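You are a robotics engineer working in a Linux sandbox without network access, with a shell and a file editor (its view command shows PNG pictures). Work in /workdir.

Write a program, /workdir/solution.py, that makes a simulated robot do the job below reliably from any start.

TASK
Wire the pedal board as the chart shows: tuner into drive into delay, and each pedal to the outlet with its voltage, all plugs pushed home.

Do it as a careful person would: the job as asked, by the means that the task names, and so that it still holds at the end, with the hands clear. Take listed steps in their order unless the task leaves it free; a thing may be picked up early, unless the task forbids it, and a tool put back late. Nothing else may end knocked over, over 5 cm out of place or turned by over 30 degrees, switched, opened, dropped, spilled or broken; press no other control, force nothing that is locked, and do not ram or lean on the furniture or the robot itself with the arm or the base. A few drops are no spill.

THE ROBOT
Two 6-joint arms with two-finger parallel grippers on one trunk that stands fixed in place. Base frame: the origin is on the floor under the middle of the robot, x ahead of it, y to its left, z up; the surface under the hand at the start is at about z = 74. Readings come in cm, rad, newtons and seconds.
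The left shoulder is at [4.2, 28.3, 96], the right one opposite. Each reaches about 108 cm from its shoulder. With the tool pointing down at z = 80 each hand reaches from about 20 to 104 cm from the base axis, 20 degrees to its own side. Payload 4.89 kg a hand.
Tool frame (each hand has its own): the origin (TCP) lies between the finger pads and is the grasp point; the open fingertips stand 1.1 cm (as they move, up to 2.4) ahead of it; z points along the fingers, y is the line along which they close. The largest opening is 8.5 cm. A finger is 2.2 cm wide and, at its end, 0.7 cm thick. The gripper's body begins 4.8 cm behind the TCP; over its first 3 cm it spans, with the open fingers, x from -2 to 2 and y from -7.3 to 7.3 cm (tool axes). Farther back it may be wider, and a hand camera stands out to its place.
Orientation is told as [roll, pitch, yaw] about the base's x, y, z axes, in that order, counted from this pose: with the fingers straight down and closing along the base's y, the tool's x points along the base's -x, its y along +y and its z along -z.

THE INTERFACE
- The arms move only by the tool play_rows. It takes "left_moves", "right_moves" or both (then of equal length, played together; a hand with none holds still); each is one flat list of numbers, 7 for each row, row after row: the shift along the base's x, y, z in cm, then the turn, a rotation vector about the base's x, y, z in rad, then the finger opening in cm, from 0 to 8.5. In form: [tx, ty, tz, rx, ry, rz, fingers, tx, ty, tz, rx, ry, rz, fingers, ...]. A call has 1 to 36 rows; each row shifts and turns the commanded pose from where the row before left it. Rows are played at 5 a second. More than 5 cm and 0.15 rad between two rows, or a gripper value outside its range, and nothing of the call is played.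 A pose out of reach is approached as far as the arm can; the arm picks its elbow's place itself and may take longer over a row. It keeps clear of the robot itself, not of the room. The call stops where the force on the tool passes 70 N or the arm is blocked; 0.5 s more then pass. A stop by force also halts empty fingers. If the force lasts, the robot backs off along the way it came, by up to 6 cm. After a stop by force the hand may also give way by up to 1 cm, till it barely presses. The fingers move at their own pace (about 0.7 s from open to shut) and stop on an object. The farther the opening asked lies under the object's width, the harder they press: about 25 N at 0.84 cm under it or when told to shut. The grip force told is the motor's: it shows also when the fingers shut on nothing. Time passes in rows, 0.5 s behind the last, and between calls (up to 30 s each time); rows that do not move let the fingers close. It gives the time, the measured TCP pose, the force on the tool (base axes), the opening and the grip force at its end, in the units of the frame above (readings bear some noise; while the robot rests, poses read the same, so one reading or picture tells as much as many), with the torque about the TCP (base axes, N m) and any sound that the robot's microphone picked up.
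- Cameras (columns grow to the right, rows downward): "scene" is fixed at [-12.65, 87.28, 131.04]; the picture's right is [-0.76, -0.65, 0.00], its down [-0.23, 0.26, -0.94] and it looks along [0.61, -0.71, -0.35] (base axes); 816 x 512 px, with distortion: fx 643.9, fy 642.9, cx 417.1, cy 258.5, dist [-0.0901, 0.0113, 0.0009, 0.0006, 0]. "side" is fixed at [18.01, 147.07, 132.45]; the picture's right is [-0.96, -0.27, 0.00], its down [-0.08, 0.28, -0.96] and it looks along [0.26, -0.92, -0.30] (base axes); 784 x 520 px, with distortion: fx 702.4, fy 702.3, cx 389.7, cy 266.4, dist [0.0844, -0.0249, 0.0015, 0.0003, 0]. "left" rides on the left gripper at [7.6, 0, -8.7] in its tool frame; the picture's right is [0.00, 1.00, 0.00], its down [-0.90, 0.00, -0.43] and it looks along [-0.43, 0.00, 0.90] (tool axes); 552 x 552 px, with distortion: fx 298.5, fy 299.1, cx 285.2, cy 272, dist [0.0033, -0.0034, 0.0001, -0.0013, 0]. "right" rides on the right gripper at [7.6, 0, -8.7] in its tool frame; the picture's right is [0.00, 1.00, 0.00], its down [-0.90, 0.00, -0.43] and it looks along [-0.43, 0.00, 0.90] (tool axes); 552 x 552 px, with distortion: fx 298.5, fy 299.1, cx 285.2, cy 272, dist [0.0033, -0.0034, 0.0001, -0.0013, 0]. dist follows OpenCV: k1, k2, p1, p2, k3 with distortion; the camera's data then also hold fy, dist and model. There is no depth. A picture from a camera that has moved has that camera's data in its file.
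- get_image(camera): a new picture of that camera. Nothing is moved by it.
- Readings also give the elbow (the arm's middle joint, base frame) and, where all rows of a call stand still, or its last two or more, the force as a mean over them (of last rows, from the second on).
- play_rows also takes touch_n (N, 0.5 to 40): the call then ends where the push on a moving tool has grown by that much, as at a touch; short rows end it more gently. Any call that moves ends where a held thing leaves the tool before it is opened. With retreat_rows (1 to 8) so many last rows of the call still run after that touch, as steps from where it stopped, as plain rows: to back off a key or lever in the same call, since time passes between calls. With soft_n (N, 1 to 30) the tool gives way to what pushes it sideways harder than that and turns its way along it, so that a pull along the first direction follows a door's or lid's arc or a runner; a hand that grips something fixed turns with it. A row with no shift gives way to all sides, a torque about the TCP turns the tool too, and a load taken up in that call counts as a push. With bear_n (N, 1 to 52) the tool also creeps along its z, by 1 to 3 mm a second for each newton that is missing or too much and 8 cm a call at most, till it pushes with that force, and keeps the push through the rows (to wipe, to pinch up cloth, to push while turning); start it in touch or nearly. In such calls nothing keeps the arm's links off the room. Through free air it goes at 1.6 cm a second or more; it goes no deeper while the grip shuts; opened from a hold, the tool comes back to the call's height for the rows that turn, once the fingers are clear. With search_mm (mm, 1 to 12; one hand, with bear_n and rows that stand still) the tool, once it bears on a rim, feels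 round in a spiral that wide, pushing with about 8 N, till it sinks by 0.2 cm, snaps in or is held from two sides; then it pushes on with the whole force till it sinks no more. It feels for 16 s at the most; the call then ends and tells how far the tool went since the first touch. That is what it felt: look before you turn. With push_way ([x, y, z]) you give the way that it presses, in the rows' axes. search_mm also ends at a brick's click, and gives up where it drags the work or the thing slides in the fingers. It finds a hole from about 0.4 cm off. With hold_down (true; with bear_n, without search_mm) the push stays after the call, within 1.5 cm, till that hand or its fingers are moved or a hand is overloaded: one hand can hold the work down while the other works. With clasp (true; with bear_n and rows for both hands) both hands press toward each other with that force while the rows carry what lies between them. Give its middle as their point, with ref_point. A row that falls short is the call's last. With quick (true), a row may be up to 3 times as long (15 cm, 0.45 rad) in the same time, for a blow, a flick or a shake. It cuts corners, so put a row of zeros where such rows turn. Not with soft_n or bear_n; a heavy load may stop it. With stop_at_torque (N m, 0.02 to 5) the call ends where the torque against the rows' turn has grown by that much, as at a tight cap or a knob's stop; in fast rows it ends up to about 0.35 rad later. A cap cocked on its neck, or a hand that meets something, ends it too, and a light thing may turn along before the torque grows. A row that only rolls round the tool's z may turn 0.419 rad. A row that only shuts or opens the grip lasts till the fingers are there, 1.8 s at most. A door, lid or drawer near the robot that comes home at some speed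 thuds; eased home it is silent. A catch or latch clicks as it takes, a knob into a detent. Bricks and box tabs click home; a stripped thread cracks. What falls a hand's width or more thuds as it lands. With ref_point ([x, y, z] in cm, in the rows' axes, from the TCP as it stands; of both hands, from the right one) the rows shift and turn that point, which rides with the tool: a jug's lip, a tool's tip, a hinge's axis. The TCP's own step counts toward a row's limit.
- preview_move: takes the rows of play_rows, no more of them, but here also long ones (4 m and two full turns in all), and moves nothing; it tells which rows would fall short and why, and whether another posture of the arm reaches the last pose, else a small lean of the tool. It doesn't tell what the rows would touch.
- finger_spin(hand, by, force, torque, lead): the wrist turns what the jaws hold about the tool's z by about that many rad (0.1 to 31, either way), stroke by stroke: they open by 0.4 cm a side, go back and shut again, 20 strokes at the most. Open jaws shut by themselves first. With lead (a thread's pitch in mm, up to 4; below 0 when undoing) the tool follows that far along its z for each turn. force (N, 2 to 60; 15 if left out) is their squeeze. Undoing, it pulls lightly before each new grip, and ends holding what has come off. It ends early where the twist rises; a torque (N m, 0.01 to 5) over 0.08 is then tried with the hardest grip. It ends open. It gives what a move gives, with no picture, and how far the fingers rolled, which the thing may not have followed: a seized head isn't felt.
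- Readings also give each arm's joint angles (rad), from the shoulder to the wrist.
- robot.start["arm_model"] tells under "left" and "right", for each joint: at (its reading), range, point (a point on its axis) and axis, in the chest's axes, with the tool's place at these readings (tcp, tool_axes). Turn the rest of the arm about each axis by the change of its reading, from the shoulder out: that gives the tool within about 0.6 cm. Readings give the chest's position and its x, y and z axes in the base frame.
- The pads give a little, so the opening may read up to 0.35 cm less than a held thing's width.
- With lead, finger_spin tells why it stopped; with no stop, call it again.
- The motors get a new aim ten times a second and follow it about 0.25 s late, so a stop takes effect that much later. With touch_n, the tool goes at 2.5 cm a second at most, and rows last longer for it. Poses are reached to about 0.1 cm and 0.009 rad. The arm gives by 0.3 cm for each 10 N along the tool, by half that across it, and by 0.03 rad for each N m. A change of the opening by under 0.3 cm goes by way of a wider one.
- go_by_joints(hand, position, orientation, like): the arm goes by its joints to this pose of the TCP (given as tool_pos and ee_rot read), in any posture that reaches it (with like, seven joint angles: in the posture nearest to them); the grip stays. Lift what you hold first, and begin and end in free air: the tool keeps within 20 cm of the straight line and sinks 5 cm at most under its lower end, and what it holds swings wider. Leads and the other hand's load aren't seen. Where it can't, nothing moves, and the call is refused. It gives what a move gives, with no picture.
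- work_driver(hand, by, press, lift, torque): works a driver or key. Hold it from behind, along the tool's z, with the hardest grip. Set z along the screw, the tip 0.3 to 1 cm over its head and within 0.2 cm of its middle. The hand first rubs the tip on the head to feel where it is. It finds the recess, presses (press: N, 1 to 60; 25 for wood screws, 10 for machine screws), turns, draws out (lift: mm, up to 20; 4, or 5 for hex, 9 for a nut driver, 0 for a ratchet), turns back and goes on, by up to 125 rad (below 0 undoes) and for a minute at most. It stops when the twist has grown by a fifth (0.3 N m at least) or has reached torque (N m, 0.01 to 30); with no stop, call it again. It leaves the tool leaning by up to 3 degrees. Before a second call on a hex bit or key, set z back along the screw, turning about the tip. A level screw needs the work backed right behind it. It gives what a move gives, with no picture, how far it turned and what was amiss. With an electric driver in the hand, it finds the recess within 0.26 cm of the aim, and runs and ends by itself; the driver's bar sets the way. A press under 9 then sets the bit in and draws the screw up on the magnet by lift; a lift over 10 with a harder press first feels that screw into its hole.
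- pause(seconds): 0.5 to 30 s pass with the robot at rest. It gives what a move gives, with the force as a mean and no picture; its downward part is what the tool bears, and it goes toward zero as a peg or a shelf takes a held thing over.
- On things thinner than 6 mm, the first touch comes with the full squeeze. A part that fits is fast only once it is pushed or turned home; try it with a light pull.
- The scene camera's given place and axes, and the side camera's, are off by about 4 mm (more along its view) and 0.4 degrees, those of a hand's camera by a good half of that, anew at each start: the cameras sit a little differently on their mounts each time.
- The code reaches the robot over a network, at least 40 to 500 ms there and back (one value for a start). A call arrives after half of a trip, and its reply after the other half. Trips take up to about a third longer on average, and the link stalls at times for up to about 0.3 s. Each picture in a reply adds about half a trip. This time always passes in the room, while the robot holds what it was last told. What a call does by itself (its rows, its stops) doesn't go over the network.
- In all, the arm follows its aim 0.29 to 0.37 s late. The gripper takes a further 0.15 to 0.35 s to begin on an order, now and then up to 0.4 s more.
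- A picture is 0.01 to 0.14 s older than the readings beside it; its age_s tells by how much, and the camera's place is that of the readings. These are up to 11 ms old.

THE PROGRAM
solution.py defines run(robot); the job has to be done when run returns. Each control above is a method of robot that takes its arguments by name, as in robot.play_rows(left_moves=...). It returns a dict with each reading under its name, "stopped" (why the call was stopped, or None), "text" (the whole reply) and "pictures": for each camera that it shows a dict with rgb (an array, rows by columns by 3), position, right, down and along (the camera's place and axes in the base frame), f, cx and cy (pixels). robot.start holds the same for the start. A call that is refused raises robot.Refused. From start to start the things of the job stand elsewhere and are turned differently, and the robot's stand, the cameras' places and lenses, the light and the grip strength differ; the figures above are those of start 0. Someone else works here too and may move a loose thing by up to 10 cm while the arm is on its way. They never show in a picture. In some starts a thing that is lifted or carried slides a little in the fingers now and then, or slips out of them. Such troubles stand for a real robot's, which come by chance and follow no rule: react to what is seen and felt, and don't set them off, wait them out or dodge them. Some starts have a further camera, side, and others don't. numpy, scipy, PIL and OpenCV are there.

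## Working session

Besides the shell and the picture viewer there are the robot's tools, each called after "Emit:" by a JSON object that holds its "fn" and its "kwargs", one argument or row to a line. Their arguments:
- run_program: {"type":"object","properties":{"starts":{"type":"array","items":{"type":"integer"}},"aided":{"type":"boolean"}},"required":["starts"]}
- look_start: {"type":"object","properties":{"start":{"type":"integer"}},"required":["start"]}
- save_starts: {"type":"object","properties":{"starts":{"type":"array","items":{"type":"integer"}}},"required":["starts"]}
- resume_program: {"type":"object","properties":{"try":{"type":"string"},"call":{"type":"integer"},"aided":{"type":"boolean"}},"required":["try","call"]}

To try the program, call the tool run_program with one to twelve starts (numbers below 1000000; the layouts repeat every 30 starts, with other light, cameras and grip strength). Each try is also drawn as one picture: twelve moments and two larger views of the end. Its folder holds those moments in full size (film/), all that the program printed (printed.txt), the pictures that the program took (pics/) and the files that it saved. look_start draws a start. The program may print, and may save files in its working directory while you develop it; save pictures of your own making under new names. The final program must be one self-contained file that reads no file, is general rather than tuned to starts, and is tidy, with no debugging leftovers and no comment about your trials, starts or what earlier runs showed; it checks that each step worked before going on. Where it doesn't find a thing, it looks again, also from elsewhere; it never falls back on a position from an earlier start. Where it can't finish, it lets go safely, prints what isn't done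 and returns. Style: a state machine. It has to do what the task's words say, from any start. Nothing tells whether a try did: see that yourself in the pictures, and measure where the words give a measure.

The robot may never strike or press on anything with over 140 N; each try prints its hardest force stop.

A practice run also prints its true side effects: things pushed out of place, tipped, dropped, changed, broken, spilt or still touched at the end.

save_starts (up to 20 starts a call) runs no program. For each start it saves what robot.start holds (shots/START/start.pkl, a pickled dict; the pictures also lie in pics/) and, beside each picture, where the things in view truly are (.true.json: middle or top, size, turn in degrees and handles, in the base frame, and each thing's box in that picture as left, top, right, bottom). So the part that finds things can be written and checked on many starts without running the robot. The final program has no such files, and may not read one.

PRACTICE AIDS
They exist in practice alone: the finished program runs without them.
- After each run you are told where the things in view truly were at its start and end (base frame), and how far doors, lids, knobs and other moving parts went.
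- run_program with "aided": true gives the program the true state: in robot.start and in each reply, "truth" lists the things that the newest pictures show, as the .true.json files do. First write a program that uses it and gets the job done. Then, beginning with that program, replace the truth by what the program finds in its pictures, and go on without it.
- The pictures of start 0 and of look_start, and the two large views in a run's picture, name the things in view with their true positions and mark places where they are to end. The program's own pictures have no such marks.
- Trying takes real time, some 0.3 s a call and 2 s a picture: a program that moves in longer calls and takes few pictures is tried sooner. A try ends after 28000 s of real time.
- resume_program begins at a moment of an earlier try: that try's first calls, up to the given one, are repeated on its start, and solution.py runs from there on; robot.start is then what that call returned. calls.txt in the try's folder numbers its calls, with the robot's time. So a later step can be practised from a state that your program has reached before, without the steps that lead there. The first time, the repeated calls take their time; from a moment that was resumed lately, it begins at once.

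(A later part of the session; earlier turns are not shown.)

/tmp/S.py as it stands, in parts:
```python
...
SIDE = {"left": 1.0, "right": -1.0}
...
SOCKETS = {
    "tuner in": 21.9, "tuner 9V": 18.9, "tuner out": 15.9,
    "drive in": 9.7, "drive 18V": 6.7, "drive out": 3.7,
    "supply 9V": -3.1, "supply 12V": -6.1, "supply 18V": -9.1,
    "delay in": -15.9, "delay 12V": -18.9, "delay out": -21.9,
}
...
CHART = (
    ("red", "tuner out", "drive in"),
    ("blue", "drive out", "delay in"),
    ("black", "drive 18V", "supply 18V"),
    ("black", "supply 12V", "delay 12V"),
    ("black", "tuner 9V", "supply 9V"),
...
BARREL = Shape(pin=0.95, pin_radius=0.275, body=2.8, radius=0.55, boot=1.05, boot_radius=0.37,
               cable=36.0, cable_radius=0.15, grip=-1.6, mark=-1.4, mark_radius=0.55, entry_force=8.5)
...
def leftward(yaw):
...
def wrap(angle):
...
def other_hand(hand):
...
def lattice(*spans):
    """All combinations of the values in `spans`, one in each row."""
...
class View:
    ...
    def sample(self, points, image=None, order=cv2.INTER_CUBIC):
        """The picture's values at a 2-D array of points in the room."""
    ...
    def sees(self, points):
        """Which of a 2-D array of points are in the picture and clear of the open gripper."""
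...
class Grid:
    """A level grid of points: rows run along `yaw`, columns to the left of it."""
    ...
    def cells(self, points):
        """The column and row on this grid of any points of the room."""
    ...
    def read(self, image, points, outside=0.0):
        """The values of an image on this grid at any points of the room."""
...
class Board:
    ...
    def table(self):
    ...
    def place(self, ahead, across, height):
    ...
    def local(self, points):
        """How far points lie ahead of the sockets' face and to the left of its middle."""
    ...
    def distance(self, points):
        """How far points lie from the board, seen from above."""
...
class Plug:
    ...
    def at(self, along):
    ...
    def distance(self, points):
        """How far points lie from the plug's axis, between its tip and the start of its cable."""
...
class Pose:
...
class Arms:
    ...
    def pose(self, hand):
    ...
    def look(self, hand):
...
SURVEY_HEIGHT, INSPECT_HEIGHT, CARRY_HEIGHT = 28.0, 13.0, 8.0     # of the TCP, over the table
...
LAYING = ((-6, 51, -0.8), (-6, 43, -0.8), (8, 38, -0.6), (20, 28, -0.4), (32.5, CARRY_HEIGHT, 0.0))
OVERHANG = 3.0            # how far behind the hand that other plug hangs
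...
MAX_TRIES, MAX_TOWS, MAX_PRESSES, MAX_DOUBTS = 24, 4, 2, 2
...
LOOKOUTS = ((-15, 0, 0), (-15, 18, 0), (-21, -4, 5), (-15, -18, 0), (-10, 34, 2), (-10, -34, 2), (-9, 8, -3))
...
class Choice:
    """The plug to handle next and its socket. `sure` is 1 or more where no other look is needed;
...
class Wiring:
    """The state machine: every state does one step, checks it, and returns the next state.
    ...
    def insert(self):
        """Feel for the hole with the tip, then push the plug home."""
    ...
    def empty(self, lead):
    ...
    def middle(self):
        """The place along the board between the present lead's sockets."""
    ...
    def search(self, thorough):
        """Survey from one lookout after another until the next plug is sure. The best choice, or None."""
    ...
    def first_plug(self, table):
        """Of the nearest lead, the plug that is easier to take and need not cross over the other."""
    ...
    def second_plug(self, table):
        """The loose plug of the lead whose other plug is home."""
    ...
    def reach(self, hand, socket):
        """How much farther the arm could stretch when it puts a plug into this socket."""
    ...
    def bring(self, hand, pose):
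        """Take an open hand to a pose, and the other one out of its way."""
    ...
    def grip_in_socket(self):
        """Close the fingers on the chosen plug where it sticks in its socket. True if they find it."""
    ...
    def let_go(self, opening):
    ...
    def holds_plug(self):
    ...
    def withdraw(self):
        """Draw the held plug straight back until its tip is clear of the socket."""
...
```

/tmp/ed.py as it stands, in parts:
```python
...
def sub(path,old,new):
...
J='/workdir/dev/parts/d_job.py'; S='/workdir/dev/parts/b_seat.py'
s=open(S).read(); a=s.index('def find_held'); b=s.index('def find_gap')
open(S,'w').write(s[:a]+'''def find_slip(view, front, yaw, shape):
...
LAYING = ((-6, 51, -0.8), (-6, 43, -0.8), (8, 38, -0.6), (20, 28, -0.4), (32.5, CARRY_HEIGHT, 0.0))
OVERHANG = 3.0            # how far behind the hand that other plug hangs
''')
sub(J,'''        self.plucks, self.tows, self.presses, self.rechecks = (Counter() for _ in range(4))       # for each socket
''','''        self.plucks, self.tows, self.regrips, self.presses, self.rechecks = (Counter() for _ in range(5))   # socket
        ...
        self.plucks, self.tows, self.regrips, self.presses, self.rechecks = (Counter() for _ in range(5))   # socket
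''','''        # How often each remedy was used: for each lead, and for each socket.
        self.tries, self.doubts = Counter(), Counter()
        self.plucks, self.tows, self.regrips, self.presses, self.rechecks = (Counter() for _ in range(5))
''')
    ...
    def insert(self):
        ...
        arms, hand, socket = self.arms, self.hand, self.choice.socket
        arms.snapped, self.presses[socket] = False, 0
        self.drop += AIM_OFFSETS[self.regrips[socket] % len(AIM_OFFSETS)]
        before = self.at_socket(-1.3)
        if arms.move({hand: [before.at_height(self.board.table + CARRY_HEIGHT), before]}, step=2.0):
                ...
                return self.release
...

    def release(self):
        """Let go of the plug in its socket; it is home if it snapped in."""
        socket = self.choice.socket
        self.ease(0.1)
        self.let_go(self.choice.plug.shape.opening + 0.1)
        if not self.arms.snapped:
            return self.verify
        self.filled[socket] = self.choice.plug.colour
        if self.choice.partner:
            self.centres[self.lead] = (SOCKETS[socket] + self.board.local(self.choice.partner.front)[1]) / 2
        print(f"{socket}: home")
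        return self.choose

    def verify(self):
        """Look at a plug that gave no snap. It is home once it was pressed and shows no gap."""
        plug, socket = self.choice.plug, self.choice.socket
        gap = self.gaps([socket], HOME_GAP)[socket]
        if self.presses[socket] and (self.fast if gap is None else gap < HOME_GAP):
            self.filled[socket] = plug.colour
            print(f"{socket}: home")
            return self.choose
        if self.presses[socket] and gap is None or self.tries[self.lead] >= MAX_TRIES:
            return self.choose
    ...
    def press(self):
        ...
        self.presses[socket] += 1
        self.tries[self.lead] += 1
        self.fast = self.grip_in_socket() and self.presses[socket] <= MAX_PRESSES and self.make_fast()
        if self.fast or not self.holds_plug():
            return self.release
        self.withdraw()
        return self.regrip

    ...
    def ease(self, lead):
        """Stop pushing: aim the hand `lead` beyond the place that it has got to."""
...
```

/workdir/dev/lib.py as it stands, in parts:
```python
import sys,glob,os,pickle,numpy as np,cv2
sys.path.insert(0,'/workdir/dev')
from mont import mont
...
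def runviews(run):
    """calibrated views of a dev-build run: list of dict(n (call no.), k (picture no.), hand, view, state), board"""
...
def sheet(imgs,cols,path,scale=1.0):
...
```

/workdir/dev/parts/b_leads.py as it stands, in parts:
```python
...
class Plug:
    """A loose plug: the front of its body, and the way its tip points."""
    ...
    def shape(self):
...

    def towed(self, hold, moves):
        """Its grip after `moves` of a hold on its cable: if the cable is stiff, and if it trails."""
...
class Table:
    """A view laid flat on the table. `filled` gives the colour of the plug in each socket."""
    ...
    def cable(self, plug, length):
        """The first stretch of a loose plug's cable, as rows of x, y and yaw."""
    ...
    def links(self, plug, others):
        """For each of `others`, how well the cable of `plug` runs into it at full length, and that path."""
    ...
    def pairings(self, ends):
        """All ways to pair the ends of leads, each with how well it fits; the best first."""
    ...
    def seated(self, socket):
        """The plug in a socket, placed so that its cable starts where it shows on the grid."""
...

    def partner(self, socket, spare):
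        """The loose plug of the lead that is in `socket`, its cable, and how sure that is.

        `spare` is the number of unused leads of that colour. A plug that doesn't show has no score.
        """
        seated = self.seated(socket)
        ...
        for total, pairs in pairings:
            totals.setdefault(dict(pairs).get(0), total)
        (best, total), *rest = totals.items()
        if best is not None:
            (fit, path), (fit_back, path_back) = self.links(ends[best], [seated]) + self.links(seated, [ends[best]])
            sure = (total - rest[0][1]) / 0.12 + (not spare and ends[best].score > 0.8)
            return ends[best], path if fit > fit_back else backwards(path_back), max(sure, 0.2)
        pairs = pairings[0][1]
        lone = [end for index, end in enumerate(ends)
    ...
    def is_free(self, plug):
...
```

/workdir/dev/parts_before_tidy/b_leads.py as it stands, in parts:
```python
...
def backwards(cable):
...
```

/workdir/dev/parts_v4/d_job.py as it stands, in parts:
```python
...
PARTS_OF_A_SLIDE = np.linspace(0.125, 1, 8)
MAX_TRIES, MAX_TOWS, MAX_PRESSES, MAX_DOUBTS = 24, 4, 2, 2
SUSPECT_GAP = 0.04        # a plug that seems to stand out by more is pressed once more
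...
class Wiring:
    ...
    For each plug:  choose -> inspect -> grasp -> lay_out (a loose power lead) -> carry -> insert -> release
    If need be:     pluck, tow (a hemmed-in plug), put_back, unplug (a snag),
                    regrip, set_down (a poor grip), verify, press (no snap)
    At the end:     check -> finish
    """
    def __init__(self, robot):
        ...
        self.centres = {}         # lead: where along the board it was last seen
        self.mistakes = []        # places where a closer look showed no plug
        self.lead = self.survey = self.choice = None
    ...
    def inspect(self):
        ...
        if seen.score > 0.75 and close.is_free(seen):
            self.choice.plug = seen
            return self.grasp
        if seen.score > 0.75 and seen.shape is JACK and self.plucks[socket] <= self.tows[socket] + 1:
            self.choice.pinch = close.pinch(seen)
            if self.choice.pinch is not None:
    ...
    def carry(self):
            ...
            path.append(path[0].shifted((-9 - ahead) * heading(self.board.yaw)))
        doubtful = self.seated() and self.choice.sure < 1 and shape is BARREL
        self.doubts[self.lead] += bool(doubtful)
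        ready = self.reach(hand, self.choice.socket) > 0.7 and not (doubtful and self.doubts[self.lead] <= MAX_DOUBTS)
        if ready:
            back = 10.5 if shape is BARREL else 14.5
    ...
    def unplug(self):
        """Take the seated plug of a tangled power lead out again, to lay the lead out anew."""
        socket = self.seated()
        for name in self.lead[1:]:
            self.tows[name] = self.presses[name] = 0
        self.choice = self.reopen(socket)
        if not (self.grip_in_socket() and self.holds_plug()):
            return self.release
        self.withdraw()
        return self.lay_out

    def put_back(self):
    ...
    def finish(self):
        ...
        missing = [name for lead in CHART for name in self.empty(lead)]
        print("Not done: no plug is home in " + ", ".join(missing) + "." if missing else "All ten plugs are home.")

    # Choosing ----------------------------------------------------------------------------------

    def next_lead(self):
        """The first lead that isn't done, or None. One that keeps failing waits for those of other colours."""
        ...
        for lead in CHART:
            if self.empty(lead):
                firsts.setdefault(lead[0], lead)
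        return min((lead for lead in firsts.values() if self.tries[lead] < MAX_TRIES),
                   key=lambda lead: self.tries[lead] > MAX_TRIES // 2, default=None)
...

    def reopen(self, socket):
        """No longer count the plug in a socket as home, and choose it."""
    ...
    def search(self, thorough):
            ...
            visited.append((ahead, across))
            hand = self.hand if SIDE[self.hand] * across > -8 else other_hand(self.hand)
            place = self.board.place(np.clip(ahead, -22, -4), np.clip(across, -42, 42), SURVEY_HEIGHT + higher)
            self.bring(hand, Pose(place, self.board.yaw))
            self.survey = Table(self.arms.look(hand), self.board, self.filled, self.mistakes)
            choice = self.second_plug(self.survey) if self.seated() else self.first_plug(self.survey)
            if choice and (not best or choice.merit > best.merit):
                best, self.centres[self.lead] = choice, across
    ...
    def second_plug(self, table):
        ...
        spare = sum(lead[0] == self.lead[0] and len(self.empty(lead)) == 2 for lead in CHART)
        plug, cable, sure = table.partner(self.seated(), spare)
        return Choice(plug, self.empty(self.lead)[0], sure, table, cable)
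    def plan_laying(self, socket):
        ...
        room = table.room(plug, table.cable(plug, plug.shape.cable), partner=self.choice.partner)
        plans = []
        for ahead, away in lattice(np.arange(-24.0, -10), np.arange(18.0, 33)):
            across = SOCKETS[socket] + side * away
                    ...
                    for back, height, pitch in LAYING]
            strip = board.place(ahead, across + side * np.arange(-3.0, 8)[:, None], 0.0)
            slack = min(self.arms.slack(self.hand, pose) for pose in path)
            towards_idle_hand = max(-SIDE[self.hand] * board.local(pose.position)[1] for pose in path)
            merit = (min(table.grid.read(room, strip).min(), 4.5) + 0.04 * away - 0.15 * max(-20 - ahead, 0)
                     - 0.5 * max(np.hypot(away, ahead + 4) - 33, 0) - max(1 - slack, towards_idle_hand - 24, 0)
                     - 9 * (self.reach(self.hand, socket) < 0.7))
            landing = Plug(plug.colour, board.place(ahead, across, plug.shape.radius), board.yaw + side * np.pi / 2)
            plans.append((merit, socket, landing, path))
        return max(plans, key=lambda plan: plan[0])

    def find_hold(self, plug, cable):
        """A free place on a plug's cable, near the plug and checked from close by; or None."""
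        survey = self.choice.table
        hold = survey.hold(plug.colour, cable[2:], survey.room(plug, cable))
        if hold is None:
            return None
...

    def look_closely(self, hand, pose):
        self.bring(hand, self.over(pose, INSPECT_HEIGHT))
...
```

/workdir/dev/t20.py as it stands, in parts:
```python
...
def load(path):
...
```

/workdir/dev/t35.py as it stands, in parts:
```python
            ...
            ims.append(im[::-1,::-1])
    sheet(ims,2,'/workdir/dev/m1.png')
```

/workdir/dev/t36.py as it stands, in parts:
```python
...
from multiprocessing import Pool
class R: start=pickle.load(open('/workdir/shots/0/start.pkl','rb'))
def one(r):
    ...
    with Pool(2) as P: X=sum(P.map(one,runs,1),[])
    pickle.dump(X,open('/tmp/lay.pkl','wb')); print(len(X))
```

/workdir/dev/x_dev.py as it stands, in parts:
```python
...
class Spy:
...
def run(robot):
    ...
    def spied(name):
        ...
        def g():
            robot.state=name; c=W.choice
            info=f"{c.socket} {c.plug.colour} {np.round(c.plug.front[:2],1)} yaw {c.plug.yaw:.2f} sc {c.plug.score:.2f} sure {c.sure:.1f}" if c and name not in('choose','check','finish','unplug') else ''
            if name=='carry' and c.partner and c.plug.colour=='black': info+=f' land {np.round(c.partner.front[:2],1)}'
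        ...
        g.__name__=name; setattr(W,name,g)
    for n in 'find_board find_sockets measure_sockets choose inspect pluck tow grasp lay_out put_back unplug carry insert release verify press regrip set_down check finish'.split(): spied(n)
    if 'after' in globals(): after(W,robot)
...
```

```bash
cd /workdir && cat > dev/t37.py <<'EOF'
import sys; sys.path.insert(0,'/workdir/dev')
from lib import *
class R: start=pickle.load(open('/workdir/shots/0/start.pkl','rb'))
X=pickle.load(open('/tmp/lay.pkl','rb')); W=Wiring(R)
ALONG=np.arange(-9.0,8); WGT=np.exp(-0.5*((ALONG+2)/4)**2)
def plan(c,socket):
    board=c['board']; plug=c['choice'].plug; room=c['room'].astype(np.float32); grid=Grid(*c['grid']); side=np.sign(W.middle()-SOCKETS[socket]); plans=[]
    others=[p.at(-1.4) for p in c['loose']['black'] if all(e.distance(p.at(-1.4))>0.6 for e in (plug,c['choice'].partner)) and p.score>0.75]
    for ahead,away in lattice(np.arange(-24.0,-10),np.arange(18.0,33)):
        across=SOCKETS[socket]+side*away
        path=[Pose(board.place(ahead+OVERHANG,across-side*back,h),board.yaw,p) for back,h,p in LAYING]
        rooms=grid.read(room,board.place(ahead,across+side*ALONG[:,None],0.0))
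        slack=min(W.arms.slack(W.hand,p) for p in path); idle=max(-SIDE[W.hand]*board.local(p.position)[1] for p in path)
        free=np.average(np.minimum(rooms,4.0),weights=WGT)+0.3*min(rooms.min(),3)
        merit=free+0.04*away-0.15*max(-20-ahead,0)-0.5*max(np.hypot(away,ahead+4)-33,0)-max(1-slack,idle-24,0)-9*(W.reach(W.hand,socket)<0.7)
        P=board.place(ahead,across,0)
        plans.append((merit,socket,P,free,rooms,min([np.linalg.norm((o-P)[:2]) for o in others]+[99])))
    return max(plans,key=lambda p:p[0])
ims=[];seen=set()
for c in X:
    W.board=b=c['board']; W.hand=c['hand']; W.lead=c['lead']
    key=(int(c['run'].split('start')[1])%30,c['lead'][1])
    if key in seen and not c['run'].endswith('173'): continue
    seen.add(key)
    m,s,P,free,rooms,d=max((plan(c,s) for s in W.lead[1:]),key=lambda p:p[0])
    print(c['run'],c['lead'][1],s==c['socket'],np.round(P[:2]-c['land']),'free %.1f core %.1f plug %.0f'%(free,rooms[3:11].min(),d))
    if free<4.2:
        v=c['view']; g=Grid(b.place(0,0,0.6),b.yaw,(-32,2),(-46,46),0.17)
        im=np.uint8(np.clip(v.sample(g.points),0,255)*v.sees(g.points)[...,None]).copy()
        cv2.circle(im,tuple(np.int32(g.cells(c['land']))),4,(255,0,0),2); cv2.circle(im,tuple(np.int32(g.cells(c['choice'].plug.front))),4,(255,255,0),2)
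        side=np.sign(W.middle()-SOCKETS[s]); cv2.line(im,tuple(np.int32(g.cells(P))),tuple(np.int32(g.cells(P-side*5*leftward(b.yaw)))),(0,200,0),2)
        im=np.ascontiguousarray(im[::-1,::-1]); cv2.putText(im,c['run'][4:]+' %.1f'%free,(4,190),0,0.5,(255,255,255)); ims.append(im)
sheet(ims,3,'/workdir/dev/m1.png')
EOF
time python3 dev/t37.py
```

```text
021_start120 drive 18V True [-0. -2.] free 4.9 core 5.3 plug 9
021_start120 supply 12V True [-0. -1.] free 4.9 core 9.3 plug 99
021_start120 tuner 9V True [-0. -0.] free 4.7 core 5.4 plug 99
021_start121 drive 18V True [ 0. -1.] free 4.9 core 4.5 plug 11
021_start121 supply 12V True [ 1. -2.] free 4.9 core 9.0 plug 99
021_start121 tuner 9V True [ 1. -0.] free 4.8 core 5.5 plug 99
021_start122 drive 18V True [1. 2.] free 4.8 core 3.7 plug 24
021_start122 supply 12V True [ 2. -2.] free 4.9 core 9.2 plug 99
021_start122 tuner 9V True [ 1. -0.] free 4.9 core 6.1 plug 99
021_start123 drive 18V True [ 2. -2.] free 4.9 core 5.9 plug 56
021_start123 supply 12V True [-0. -0.] free 4.9 core 11.8 plug 99
021_start123 tuner 9V True [ 1. -0.] free 4.9 core 6.6 plug 99
021_start124 drive 18V True [-0. -0.] free 3.1 core 2.0 plug 10
021_start124 supply 12V True [-0. -1.] free 4.9 core 9.4 plug 99
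021_start124 tuner 9V True [-1. -0.] free 4.8 core 4.7 plug 99
021_start125 drive 18V True [-0. -1.] free 4.8 core 3.8 plug 13
021_start125 supply 12V True [ 0. -1.] free 4.9 core 9.5 plug 99
021_start125 tuner 9V False [ -9. -36.] free 4.9 core 4.2 plug 99
021_start127 drive 18V True [-0. -1.] free 4.9 core 6.7 plug 16
021_start127 supply 12V True [ 2. -2.] free 4.9 core 9.2 plug 99
021_start127 tuner 9V True [-0. -0.] free 4.6 core 5.1 plug 99
021_start128 drive 18V True [-0. -1.] free 4.9 core 5.1 plug 15
021_start128 supply 12V True [ 2. -2.] free 4.9 core 9.1 plug 52
021_start128 tuner 9V True [-0. -0.] free 4.9 core 4.6 plug 99
021_start129 drive 18V False [ 13. -35.] free 4.0 core 2.8 plug 5
021_start129 supply 12V True [ 1. -2.] free 4.9 core 9.0 plug 99
021_start129 tuner 9V True [-1.  0.] free 4.7 core 5.5 plug 99
021_start130 drive 18V True [ 1. -0.] free 4.8 core 4.3 plug 19
021_start130 supply 12V True [-0. -1.] free 4.9 core 9.3 plug 54
021_start130 tuner 9V True [ 1. -0.] free 4.9 core 6.1 plug 99
021_start131 drive 18V True [ 1. -1.] free 4.8 core 3.6 plug 31
021_start131 supply 12V True [ 2. -2.] free 4.9 core 9.2 plug 99
021_start131 tuner 9V True [ 1. -0.] free 4.9 core 6.6 plug 99
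023_start26 drive 18V True [2. 0.] free 4.9 core 4.2 plug 20
023_start26 supply 12V True [ 1. -2.] free 4.9 core 9.0 plug 53
023_start26 tuner 9V True [-0.  0.] free 4.9 core 5.9 plug 99
023_start48 drive 18V True [-1. -1.] free 4.9 core 4.6 plug 16
023_start48 supply 12V True [ 1. -2.] free 4.9 core 8.8 plug 99
023_start48 tuner 9V True [-0. -0.] free 4.7 core 5.4 plug 99
023_start51 drive 18V True [-0. -2.] free 4.9 core 4.3 plug 21
023_start51 supply 12V True [ 1. -2.] free 4.9 core 8.8 plug 99
023_start51 tuner 9V True [ 1. -0.] free 4.7 core 5.3 plug 99
023_start53 drive 18V True [-13.  14.] free 4.3 core 6.9 plug 15
023_start53 supply 12V True [ 1. -2.] free 4.9 core 8.8 plug 53
023_start53 tuner 9V True [1. 1.] free 4.9 core 4.3 plug 99
023_start58 drive 18V True [3. 0.] free 4.3 core 3.7 plug 16
023_start58 supply 12V True [ 1. -2.] free 4.9 core 8.8 plug 55
023_start58 tuner 9V True [ 0. -0.] free 4.7 core 5.4 plug 99
025_start162 drive 18V True [-1. -1.] free 4.4 core 3.4 plug 9
025_start162 supply 12V True [ 0. -0.] free 4.9 core 5.1 plug 99
025_start162 tuner 9V True [-0. -0.] free 4.7 core 5.4 plug 99
025_start163 drive 18V True [-2. -0.] free 4.3 core 6.9 plug 41
025_start163 supply 12V True [-0. -1.] free 4.9 core 9.3 plug 99
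025_start163 tuner 9V True [-0. -0.] free 4.7 core 5.5 plug 99
025_start164 drive 18V True [-1. -1.] free 4.9 core 4.6 plug 14
025_start164 supply 12V True [-0. -1.] free 4.9 core 9.3 plug 99
025_start164 tuner 9V True [ 1. -0.] free 4.6 core 5.1 plug 99
025_start165 drive 18V True [-0. -2.] free 4.9 core 4.5 plug 24
025_start165 supply 12V True [ 0. -1.] free 4.9 core 9.5 plug 99
025_start165 tuner 9V True [ 1. -0.] free 4.9 core 6.5 plug 99
025_start166 drive 18V True [-0. -2.] free 4.9 core 5.6 plug 21
025_start166 supply 12V True [ 1. -2.] free 4.9 core 8.9 plug 99
025_start166 tuner 9V True [-1. -0.] free 4.7 core 5.4 plug 99
025_start167 drive 18V True [-0. -0.] free 4.9 core 5.5 plug 15
025_start167 supply 12V True [-0. -1.] free 4.9 core 9.3 plug 99
025_start167 tuner 9V True [ 1. -0.] free 4.9 core 6.0 plug 99
025_start169 drive 18V True [ 2. -2.] free 4.9 core 5.3 plug 11
025_start169 supply 12V True [ 0. -1.] free 4.9 core 9.5 plug 99
025_start169 tuner 9V True [7. 3.] free 4.6 core 5.2 plug 99
025_start170 drive 18V True [ 1. -1.] free 4.8 core 3.6 plug 18
025_start170 supply 12V True [-0. -2.] free 4.9 core 8.6 plug 99
025_start170 tuner 9V True [ 1. -0.] free 4.9 core 6.1 plug 99
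025_start172 drive 18V True [1. 2.] free 4.8 core 3.5 plug 15
025_start172 supply 12V True [-0. -1.] free 4.9 core 9.3 plug 99
025_start172 tuner 9V True [-0. -0.] free 4.7 core 5.2 plug 99
025_start173 drive 18V True [-10.  14.] free 3.9 core 4.1 plug 13
025_start173 supply 12V True [ 1. -2.] free 4.9 core 9.0 plug 53
025_start173 tuner 9V True [-0. -0.] free 4.9 core 4.2 plug 99
real	0m19.732s
user	0m19.554s
sys	0m0.272s
```

View /workdir/dev/m1.png

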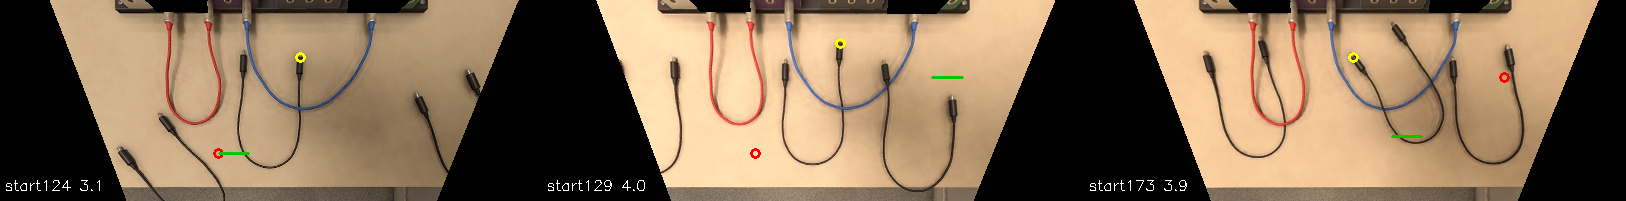

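```bash
cd /workdir && cat > /tmp/e1.py <<'EOF'
exec(open('/tmp/ed.py').read().split("s=open(S)")[0])
B='/workdir/dev/parts/b_leads.py'
sub(B,'''    def towed(self, hold, moves):''','''    def lies_near(self, other):
        """Whether it lies roughly where and as another plug does."""
        return np.linalg.norm(self.front - other.front) < 8 and abs(wrap(self.yaw - other.yaw)) < 0.9

    def towed(self, hold, moves):''')
sub(B,'''    def partner(self, socket, spare):
        """The loose plug of the lead that is in `socket`, its cable, and how sure that is.

        `spare` is the number of unused leads of that colour. A plug that doesn't show has no score.
        """''','''    def joins(self, *sockets):
        """Whether the plugs in two sockets are the two ends of one lead."""
        ends = [*map(self.seated, sockets), *self.loose[self.filled[sockets[0]]][:6]]
        return (0, 1) in self.pairings(ends)[0][1]

    def partner(self, socket, spare, expected):
        """The loose plug of the lead that is in `socket`, its cable, and how sure that is.

        `spare` is the number of unused leads of that colour, `expected` how the plug should lie, if that is
        known. A plug that doesn't show has no score.
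        """''')
sub(B,'''            totals.setdefault(dict(pairs).get(0), total)
        (best, total), *rest = totals.items()
        if best is not None:
            (fit, path), (fit_back, path_back) = self.links(ends[best], [seated]) + self.links(seated, [ends[best]])
            sure = (total - rest[0][1]) / 0.12 + (not spare and ends[best].score > 0.8)
            return ends[best], path if fit > fit_back else backwards(path_back), max(sure, 0.2)
''','''            index = dict(pairs).get(0)
            totals.setdefault(index, total + 0.2 * bool(index and expected and ends[index].lies_near(expected)))
        (best, total), *rest = sorted(totals.items(), key=lambda item: -item[1])
        if best is not None:
            (fit, path), *rivals, (fit_back, path_back) = self.links(ends[best], ends) + self.links(seated, [ends[best]])
            sure = (total - rest[0][1]) / 0.12 + (not spare and ends[best].score > 0.8)
            if spare and max(rival for rival, _ in rivals) > max(fit, fit_back) + 0.03:
                sure = min(sure, 0.5)
            return ends[best], path if fit > fit_back else backwards(path_back), max(sure, 0.2)
''')
sub(J,'''OVERHANG = 3.0            # how far behind the hand that other plug hangs
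''','''OVERHANG = 3.0            # how far behind the hand that other plug hangs
SCATTER = np.arange(-9.0, 8)                # how far beyond its place that other plug may come down
''')
sub(J,'MAX_TRIES, MAX_TOWS, MAX_PRESSES, MAX_DOUBTS = 24, 4, 2, 2','MAX_TRIES, MAX_TOWS, MAX_PRESSES, MAX_RELAYS, MAX_REWIRINGS = 24, 4, 2, 2, 2')
sub(J,'''    If need be:     pluck, tow (a hemmed-in plug), put_back, unplug (a snag),
                    regrip, set_down (a poor grip), verify, press (no snap)
''','''    For each lead:  trace
    If need be:     pluck, tow (a hemmed-in plug), put_back (a snag), unplug (a tangle, a mix-up),
                    regrip, set_down (a poor grip), verify, press (no snap)
''')
sub(J,'''        # How often each remedy was used: for each lead, and for each socket.
        self.tries, self.doubts = Counter(), Counter()
''','''        self.traced = {}          # lead: whether it was found to join its two sockets
        # How often each remedy was used: for each lead, and for each socket.
        self.tries, self.relays, self.rewirings = (Counter() for _ in range(3))
''')
sub(J,'''        self.mistakes = []        # places''','''        self.expected = {}        # lead: how its second plug was left lying
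        self.mistakes = []        # places''')
sub(J,'''        self.tries[self.lead] += 1
        if self.lead[0] == "black" and self.seated() and self.tows[self.empty(self.lead)[0]] >= MAX_TOWS:
            return self.unplug
        self.choice = self.search(thorough=self.tries[self.lead] % 3 == 0)
        if self.choice:
''','''        if not self.empty(self.lead):
            return self.trace
        self.tries[self.lead] += 1
        if self.lead[0] == "black" and self.seated() and self.tows[self.empty(self.lead)[0]] >= MAX_TOWS:
            return self.unplug
        self.choice = self.search(thorough=self.tries[self.lead] % 3 == 0)
        if self.may_lay_anew() and self.choice.sure < 1:
            return self.unplug
        if self.choice:
''')
sub(J,'''            self.choice.plug = seen
            return self.grasp
        return self.tow
''','''            self.choice.plug = seen
            return self.grasp
        return self.unplug if self.may_lay_anew() else self.tow
''')
sub(J,'''        doubtful = self.seated() and self.choice.sure < 1 and shape is BARREL
        self.doubts[self.lead] += bool(doubtful)
        ready = self.reach(hand, self.choice.socket) > 0.7 and not (doubtful and self.doubts[self.lead] <= MAX_DOUBTS)
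''','''        ready = self.reach(hand, self.choice.socket) > 0.7
''')
sub(J,'''        arms.snapped, self.presses[socket] = False, 0
        self.drop +=''','''        arms.snapped, self.presses[socket] = False, 0
        self.traced.pop(self.lead, None)
        self.drop +=''')
sub(J,'''        socket = self.choice.socket
        self.ease(0.1)
        self.let_go(self.choice.plug.shape.opening + 0.1)
        if not self.arms.snapped:
            return self.verify
        self.filled[socket] = self.choice.plug.colour
        if self.choice.partner:
            self.centres[self.lead] = (SOCKETS[socket] + self.board.local(self.choice.partner.front)[1]) / 2
        print(f"{socket}: home")
        return self.choose
''','''        self.ease(0.1)
        self.let_go(self.choice.plug.shape.opening + 0.1)
        if not self.arms.snapped:
            return self.verify
        self.count_as_home()
        return self.choose

    def trace(self):
        """Follow a lead from socket to socket, unless there is no other that it could be mixed up with."""
        lead = self.lead
        others = [other for other in CHART if other != lead and other[0] == lead[0] and not self.traced.get(other)]
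        surveys = (self.look_over(ahead, self.middle() + aside, higher)
                   for ahead, aside, higher in LOOKOUTS if abs(aside) < 10)
        self.traced[lead] = not others or any(survey.joins(*lead[1:]) for survey in surveys)
        if self.traced[lead] or self.rewirings[lead] >= MAX_REWIRINGS:
            return self.choose
        self.rewirings[lead] += 1
        return self.unplug
''')
sub(J,'''            self.filled[socket] = plug.colour
            print(f"{socket}: home")
            return self.choose
''','''            self.count_as_home()
            return self.choose
''')
sub(J,'''        """Take the seated plug of a tangled power lead out again, to lay the lead out anew."""
        socket = self.seated()
        for name in self.lead[1:]:
            self.tows[name] = self.presses[name] = 0
        self.choice = self.reopen(socket)
        if not (self.grip_in_socket() and self.holds_plug()):
            return self.release
        self.withdraw()
        return self.lay_out
''','''        """Take a power plug out again, to lay its lead out anew. Of two that are mixed up, the first is set down."""
        socket = self.seated()
        self.choice = self.reopen(socket)
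        self.relays[self.lead] += not self.seated()
        for name in self.lead[1:]:
            self.presses[name], self.tows[name] = 0, MAX_TOWS if self.seated() else 0
        if not (self.grip_in_socket() and self.holds_plug()):
            return self.release
        self.withdraw()
        return self.set_down if self.seated() else self.lay_out
''')
sub(J,'''        print("Not done: no plug is home in " + ", ".join(missing) + "." if missing else "All ten plugs are home.")
''','''        print("Not done: no plug is home in " + ", ".join(missing) + "." if missing else "All ten plugs are home.")
        for lead in CHART:
            if not self.empty(lead) and not self.traced.get(lead):
                print(f"Not sure: no cable could be followed from {lead[1]} to {lead[2]}.")
''')
sub(J,'''            if self.empty(lead):
                firsts.setdefault''','''            if self.empty(lead) or lead not in self.traced:
                firsts.setdefault''')
sub(J,'''        return min((lead for lead in firsts.values() if self.tries[lead] < MAX_TRIES),''','''        return min((lead for lead in firsts.values() if self.tries[lead] < MAX_TRIES or not self.empty(lead)),''')
sub(J,'''    def reopen(self, socket):''','''    def may_lay_anew(self):
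        """Whether the present lead is a power lead with one plug in that wasn't laid out too often already."""
        return self.lead[0] == "black" and self.seated() and self.relays[self.lead] < MAX_RELAYS

    def count_as_home(self):
        """Note that the chosen plug is home, and where its lead is to be looked for."""
        socket, partner = self.choice.socket, self.choice.partner
        self.filled[socket], self.expected[self.lead] = self.choice.plug.colour, partner
        if partner:
            self.centres[self.lead] = (SOCKETS[socket] + self.board.local(partner.front)[1]) / 2
        print(f"{socket}: home")

    def reopen(self, socket):''')
sub(J,'''            hand = self.hand if SIDE[self.hand] * across > -8 else other_hand(self.hand)
            place = self.board.place(np.clip(ahead, -22, -4), np.clip(across, -42, 42), SURVEY_HEIGHT + higher)
            self.bring(hand, Pose(place, self.board.yaw))
            self.survey = Table(self.arms.look(hand), self.board, self.filled, self.mistakes)
            choice = self.second_plug(self.survey) if self.seated() else self.first_plug(self.survey)
''','''            survey = self.look_over(ahead, across, higher)
            choice = self.second_plug(survey) if self.seated() else self.first_plug(survey)
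''')
sub(J,'''    def look_closely(self, hand, pose):''','''    def look_over(self, ahead, across, higher):
        """Survey the table from a lookout."""
        hand = self.hand if SIDE[self.hand] * across > -8 else other_hand(self.hand)
        place = self.board.place(np.clip(ahead, -22, -4), np.clip(across, -42, 42), SURVEY_HEIGHT + higher)
        self.bring(hand, Pose(place, self.board.yaw))
        self.survey = Table(self.arms.look(hand), self.board, self.filled, self.mistakes)
        return self.survey

    def look_closely(self, hand, pose):''')
sub(J,'table.partner(self.seated(), spare)','table.partner(self.seated(), spare, self.expected.get(self.lead))')
sub(J,'''        plans = []
        for ahead, away in lattice(np.arange(-24.0, -10), np.arange(18.0, 33)):''','''        strangers = [other for other in table.loose[plug.colour] if other.score > 0.75
                     and not any(own and own.distance(other.front) < 1 for own in (plug, self.choice.partner))]
        plans = []
        for ahead, away in lattice(np.arange(-24.0, -10), np.arange(18.0, 33)):''')
sub(J,'''            strip = board.place(ahead, across + side * np.arange(-3.0, 8)[:, None], 0.0)
            slack = min(self.arms.slack(self.hand, pose) for pose in path)
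            towards_idle_hand = max(-SIDE[self.hand] * board.local(pose.position)[1] for pose in path)
            merit = (min(table.grid.read(room, strip).min(), 4.5) + 0.04 * away - 0.15 * max(-20 - ahead, 0)
                     - 0.5 * max(np.hypot(away, ahead + 4) - 33, 0) - max(1 - slack, towards_idle_hand - 24, 0)
                     - 9 * (self.reach(self.hand, socket) < 0.7))
            landing = Plug(plug.colour, board.place(ahead, across, plug.shape.radius), board.yaw + side * np.pi / 2)
''','''            landing = Plug(plug.colour, board.place(ahead, across, plug.shape.radius), board.yaw + side * np.pi / 2)
            rooms = np.minimum(table.grid.read(room, landing.at(SCATTER[:, None])), 4.0)
            free = (np.average(rooms, weights=np.exp(-(SCATTER + 2) ** 2 / 32)) + 0.3 * min(rooms.min(), 3.0)
                    - sum(0.3 * max(9 - landing.distance(other.front), 0) for other in strangers))
            slack = min(self.arms.slack(self.hand, pose) for pose in path)
            towards_idle_hand = max(-SIDE[self.hand] * board.local(pose.position)[1] for pose in path)
            merit = (free + 0.04 * away - 0.15 * max(-20 - ahead, 0) - 0.5 * max(np.hypot(away, ahead + 4) - 33, 0)
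                     - max(1 - slack, towards_idle_hand - 24, 0) - 9 * (self.reach(self.hand, socket) < 0.7))
''')
sub('/workdir/dev/x_dev.py',"insert release verify","insert release trace verify")
sub('/workdir/dev/x_dev.py',"not in('choose','check','finish','unplug')","not in('choose','check','finish','unplug','trace')")
EOF
python3 /tmp/e1.py && dev/build.sh && awk 'length>120{print FILENAME": "FNR": "length}' dev/parts/*.py
cat > dev/t38.py <<'EOF'
import sys; sys.path.insert(0,'/workdir/dev')
from lib import *
from multiprocessing import Pool
from itertools import groupby
cols={n:l[0] for l in CHART for n in l[1:]}
R=pickle.load(open('/tmp/ident.pkl','rb'))
def one(a):
    r,cs=a; V,b=runviews(r); out=[]
    for c in cs:
        mid=np.mean([SOCKETS[n] for n in c['lead'][1:]])
        if c['kind']=='done' and abs(c['cam']-mid)<25:
            T=Table(V[c['k']-1]['view'],b,{n:cols[n] for n in c['filled']})
            out.append(('done',r,c['k'],T.joins(*c['lead'][1:]),c['fit'],round(c['cam']-mid)))
        if c['kind']=='second' and (c['sure']<2.5 or c.get('rival',0)>0.5):
            T=Table(V[c['k']-1]['view'],b,{n:cols[n] for n in c['filled']}); s=next(n for n in c['lead'][1:] if n in c['filled'])
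            e=None if c['land'] is None else Plug('black',np.array([*c['land'],b.table+0.55]),np.sign(mid-SOCKETS[s])*np.pi/2)
            p,_,sure=T.partner(s,c['spare'],e); out.append(('second',r,c['k'],round(c['sure'],1),round(sure,1),np.allclose(p.front,c['plug'].front),e is not None))
    return out
if __name__=='__main__':
    with Pool(2) as P: X=sum(P.map(one,[(r,list(g)) for r,g in groupby(R,key=lambda c:c['run'])],1),[])
    D=[x for x in X if x[0]=='done']; print(len(D),sum(x[3] for x in D))
    for x in X:
        if x[0]=='second' or not x[3]: print(x)
EOF
time python3 dev/t38.py
```

```text
1649 solution.py
dev/parts/b_leads.py: 277: 121
93 91
('second', '017_start100', 33, np.float64(0.8), np.float64(2.5), True, True)
('second', '017_start100', 34, np.float32(0.1), np.float64(1.5), False, True)
('second', '017_start100', 35, np.float64(0.7), np.float64(2.4), True, True)
('second', '017_start100', 36, np.float64(0.9), np.float64(2.5), True, True)
('second', '017_start100', 38, np.float64(1.3), np.float64(1.3), True, False)
('second', '017_start53', 38, np.float64(1.5), np.float64(3.1), True, True)
('second', '017_start53', 41, np.float64(1.7), np.float64(1.7), True, False)
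('second', '021_start122', 42, np.float64(2.4), np.float64(4.0), True, True)
('second', '021_start129', 32, np.float64(3.9), np.float64(5.5), True, True)
('second', '021_start129', 35, np.float64(3.8), np.float64(3.8), True, False)
('second', '021_start130', 29, np.float64(0.8), np.float64(2.5), True, True)
('second', '021_start130', 30, np.float32(0.1), 0.5, False, True)
('second', '021_start130', 31, np.float64(0.4), np.float64(2.0), True, True)
('second', '021_start130', 32, np.float64(0.9), np.float64(2.6), True, True)
('second', '021_start130', 34, np.float64(0.6), np.float64(0.6), True, False)
('second', '021_start130', 35, np.float64(0.7), np.float64(0.7), True, False)
('second', '021_start130', 36, np.float64(0.5), np.float64(0.5), True, False)
('second', '021_start130', 37, np.float64(2.4), np.float64(2.4), True, False)
('second', '022_start36', 47, np.float64(1.1), np.float64(1.1), True, False)
('second', '022_start40', 62, np.float64(1.7), np.float64(3.3), True, True)
('done', '022_start40', 65, False, [0.75, 0.76], -11)
('second', '022_start42', 58, np.float64(0.9), np.float64(0.9), True, False)
('second', '022_start42', 59, np.float64(0.9), np.float64(0.9), True, False)
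('second', '022_start42', 60, np.float64(0.7), np.float64(0.7), True, False)
('second', '022_start42', 61, np.float64(1.9), np.float64(1.9), True, False)
('second', '023_start26', 54, np.float64(2.4), np.float64(2.4), True, True)
('second', '023_start53', 57, np.float64(1.3), np.float64(3.0), True, True)
('second', '023_start53', 60, np.float64(3.8), np.float64(3.8), True, False)
('second', '025_start163', 28, np.float64(2.4), np.float64(4.1), True, True)
('second', '025_start167', 27, np.float32(0.1), np.float32(0.1), True, True)
('second', '025_start173', 43, np.float64(1.1), np.float64(2.7), True, True)
('second', '025_start173', 46, np.float64(1.7), 0.5, True, False)
('second', '025_start173', 49, np.float64(0.6), np.float64(0.6), True, False)
('second', '025_start173', 50, np.float64(0.3), np.float64(0.3), True, False)
('second', '025_start173', 51, 0.2, 0.2, True, False)
('second', '025_start173', 52, np.float64(0.6), np.float64(0.6), True, False)
('second', '025_start173', 55, np.float64(1.4), 0.5, True, False)
('done', '025_start173', 58, False, [0.0, 0.0], -11)
real	4m16.240s
user	7m35.743s
sys	0m7.054s
```

```bash
cd /workdir && cat > /tmp/q.py <<'EOF'
import sys; sys.path.insert(0,'/workdir/dev')
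from lib import *
cols={n:l[0] for l in CHART for n in l[1:]}
R=pickle.load(open('/tmp/ident.pkl','rb')); ims=[]
for r,k in (('022_start40',65),('025_start173',58)):
    V,b=runviews(r); c=next(c for c in R if c['run']==r and c['k']==k)
    T=Table(V[k-1]['view'],b,{n:cols[n] for n in c['filled']}); ends=[*map(T.seated,c['lead'][1:]),*T.loose['black'][:6]]
    print([(np.round(e.front[:2]),round(e.score,2)) for e in ends]); print(np.round([[f for f,_ in T.links(e,ends)] for e in ends],2)); print(T.pairings(ends)[:3])
    ims.append(np.uint8(np.clip(T.view.sample(T.grid.points),0,255))[::-1,::-1])
sheet(ims,2,'/workdir/dev/m1.png')
EOF
python3 /tmp/q.py
```

```text
[(array([73., 10.]), 1.0), (array([73., -7.]), 1.0), (array([ 63., -23.]), 1.02), (array([69., 19.]), 0.7)]
[[0.   0.75 0.   0.  ]
 [0.76 0.   0.77 0.  ]
 [0.   0.   0.   0.  ]
 [0.   0.   0.   0.  ]]
[(np.float64(0.27146606048242605), ((1, 2),)), (np.float64(0.26309932257840163), ((0, 1),)), (0.0, ())]
[(array([83.,  0.]), 1.0), (array([ 83., -17.]), 1.0), (array([ 74., -28.]), 0.97), (array([ 73., -24.]), 0.87), (array([76.,  8.]), 0.83)]
[[0.   0.   0.94 0.   0.  ]
 [0.   0.   0.88 0.93 0.  ]
 [0.93 0.86 0.83 0.68 0.  ]
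 [0.   0.91 0.71 0.5  0.  ]
 [0.   0.   0.   0.   0.  ]]
[(np.float64(0.8494982091829715), ((0, 2), (1, 3))), (np.float64(0.43580224921607913), ((0, 2),)), (np.float64(0.41369595996689235), ((1, 3),))]
```

View /workdir/dev/m1.png

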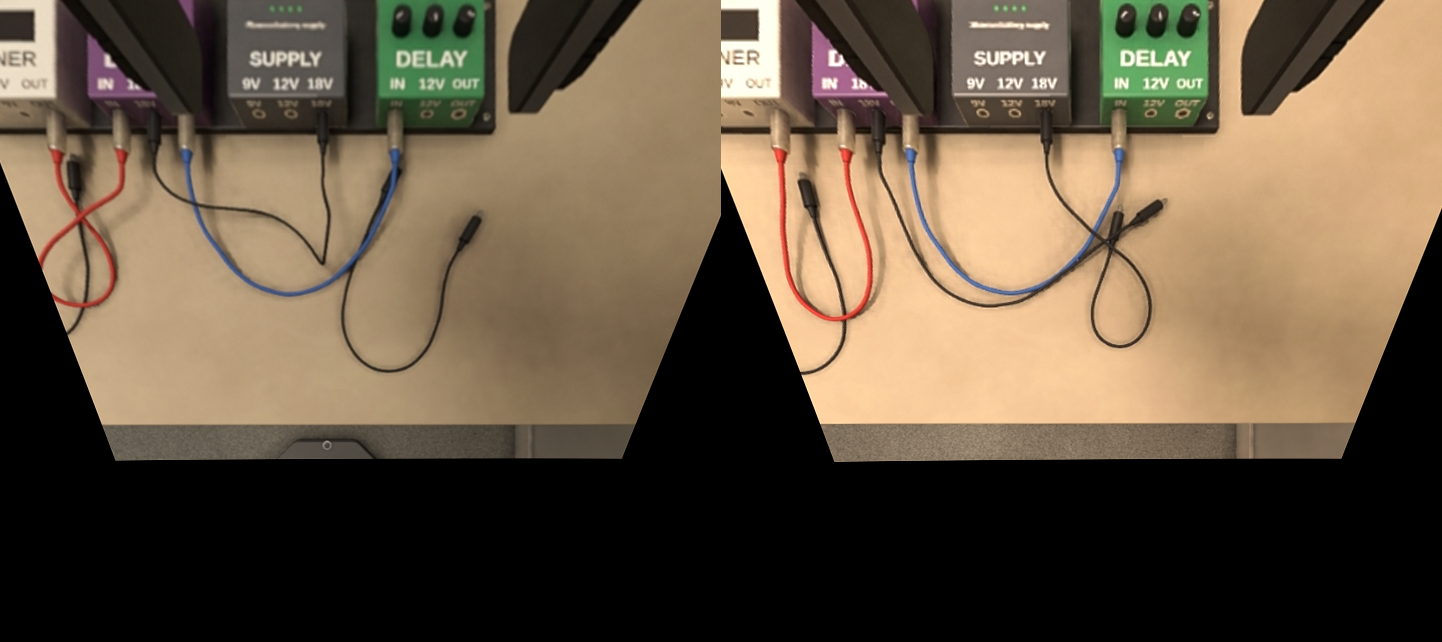

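```bash
cd /workdir && cat > /tmp/e2.py <<'EOF'
exec(open('/tmp/ed.py').read().split("s=open(S)")[0])
B='/workdir/dev/parts/b_leads.py'
sub(B,'''        return (0, 1) in self.pairings(ends)[0][1]
''','''        return (0, 1) in next((pairs for _, pairs in self.pairings(ends) if {0, 1} <= set(sum(pairs, ()))), ())
''')
sub(B,'''            (fit, path), *rivals, (fit_back, path_back) = self.links(ends[best], ends) + self.links(seated, [ends[best]])
            sure = (total - rest[0][1]) / 0.12 + (not spare and ends[best].score > 0.8)
''','''            plug = ends[best]
            (fit, path), *rivals, (fit_back, path_back) = self.links(plug, ends) + self.links(seated, [plug])
            sure = (total - rest[0][1]) / 0.12 + (not spare and plug.score > 0.8)
''')
sub(B,"            return ends[best], path if","            return plug, path if")
EOF
python3 /tmp/e2.py
cp dev/x_sab.py dev/x_sab_drops.py
cat > dev/x_sab.py <<'EOF'
def sabotage(W,robot):
    """test of the remedies: once take a wrong second plug, and once doubt a right one"""
    mode=int(abs(robot.start['right_tool_pos'][0])*100)%2; L=[l for l in CHART if l[0]=='black']
    todo={L[mode]:'wrong',L[1-mode]:'doubt',L[2]:'doubt' if mode else None}; sp=W.second_plug; srch=W.search
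    def search(thorough):
        c=srch(thorough); what=todo.get(W.lead) if W.seated() else None
        if what=='doubt':
            todo[W.lead]=None; c.sure=0.5; robot.out.write('## SAB doubt\n')
        if what=='wrong':
            s=W.empty(W.lead)[0]
            for across in (None,-25,25):
                T=c.table if across is None else W.look_over(-15,across,0)
                o=[p for p in T.loose['black'] if p.score>0.85 and np.linalg.norm(p.front-c.plug.front)>3 and T.is_free(p) and np.linalg.norm((p.front-W.board.socket(s))[:2])<50]
                if o:
                    p=min(o,key=lambda p:np.linalg.norm(p.front-W.board.socket(s))); todo[W.lead]=None; robot.out.write('## SAB wrong\n')
                    return Choice(p,s,2.0,T,T.cable(p,30))
        return c
    W.search=search
EOF
dev/build.sh sab; awk 'length>120{print FILENAME": "FNR": "length}' dev/parts/*.py
```

```text
1668 solution.py
```

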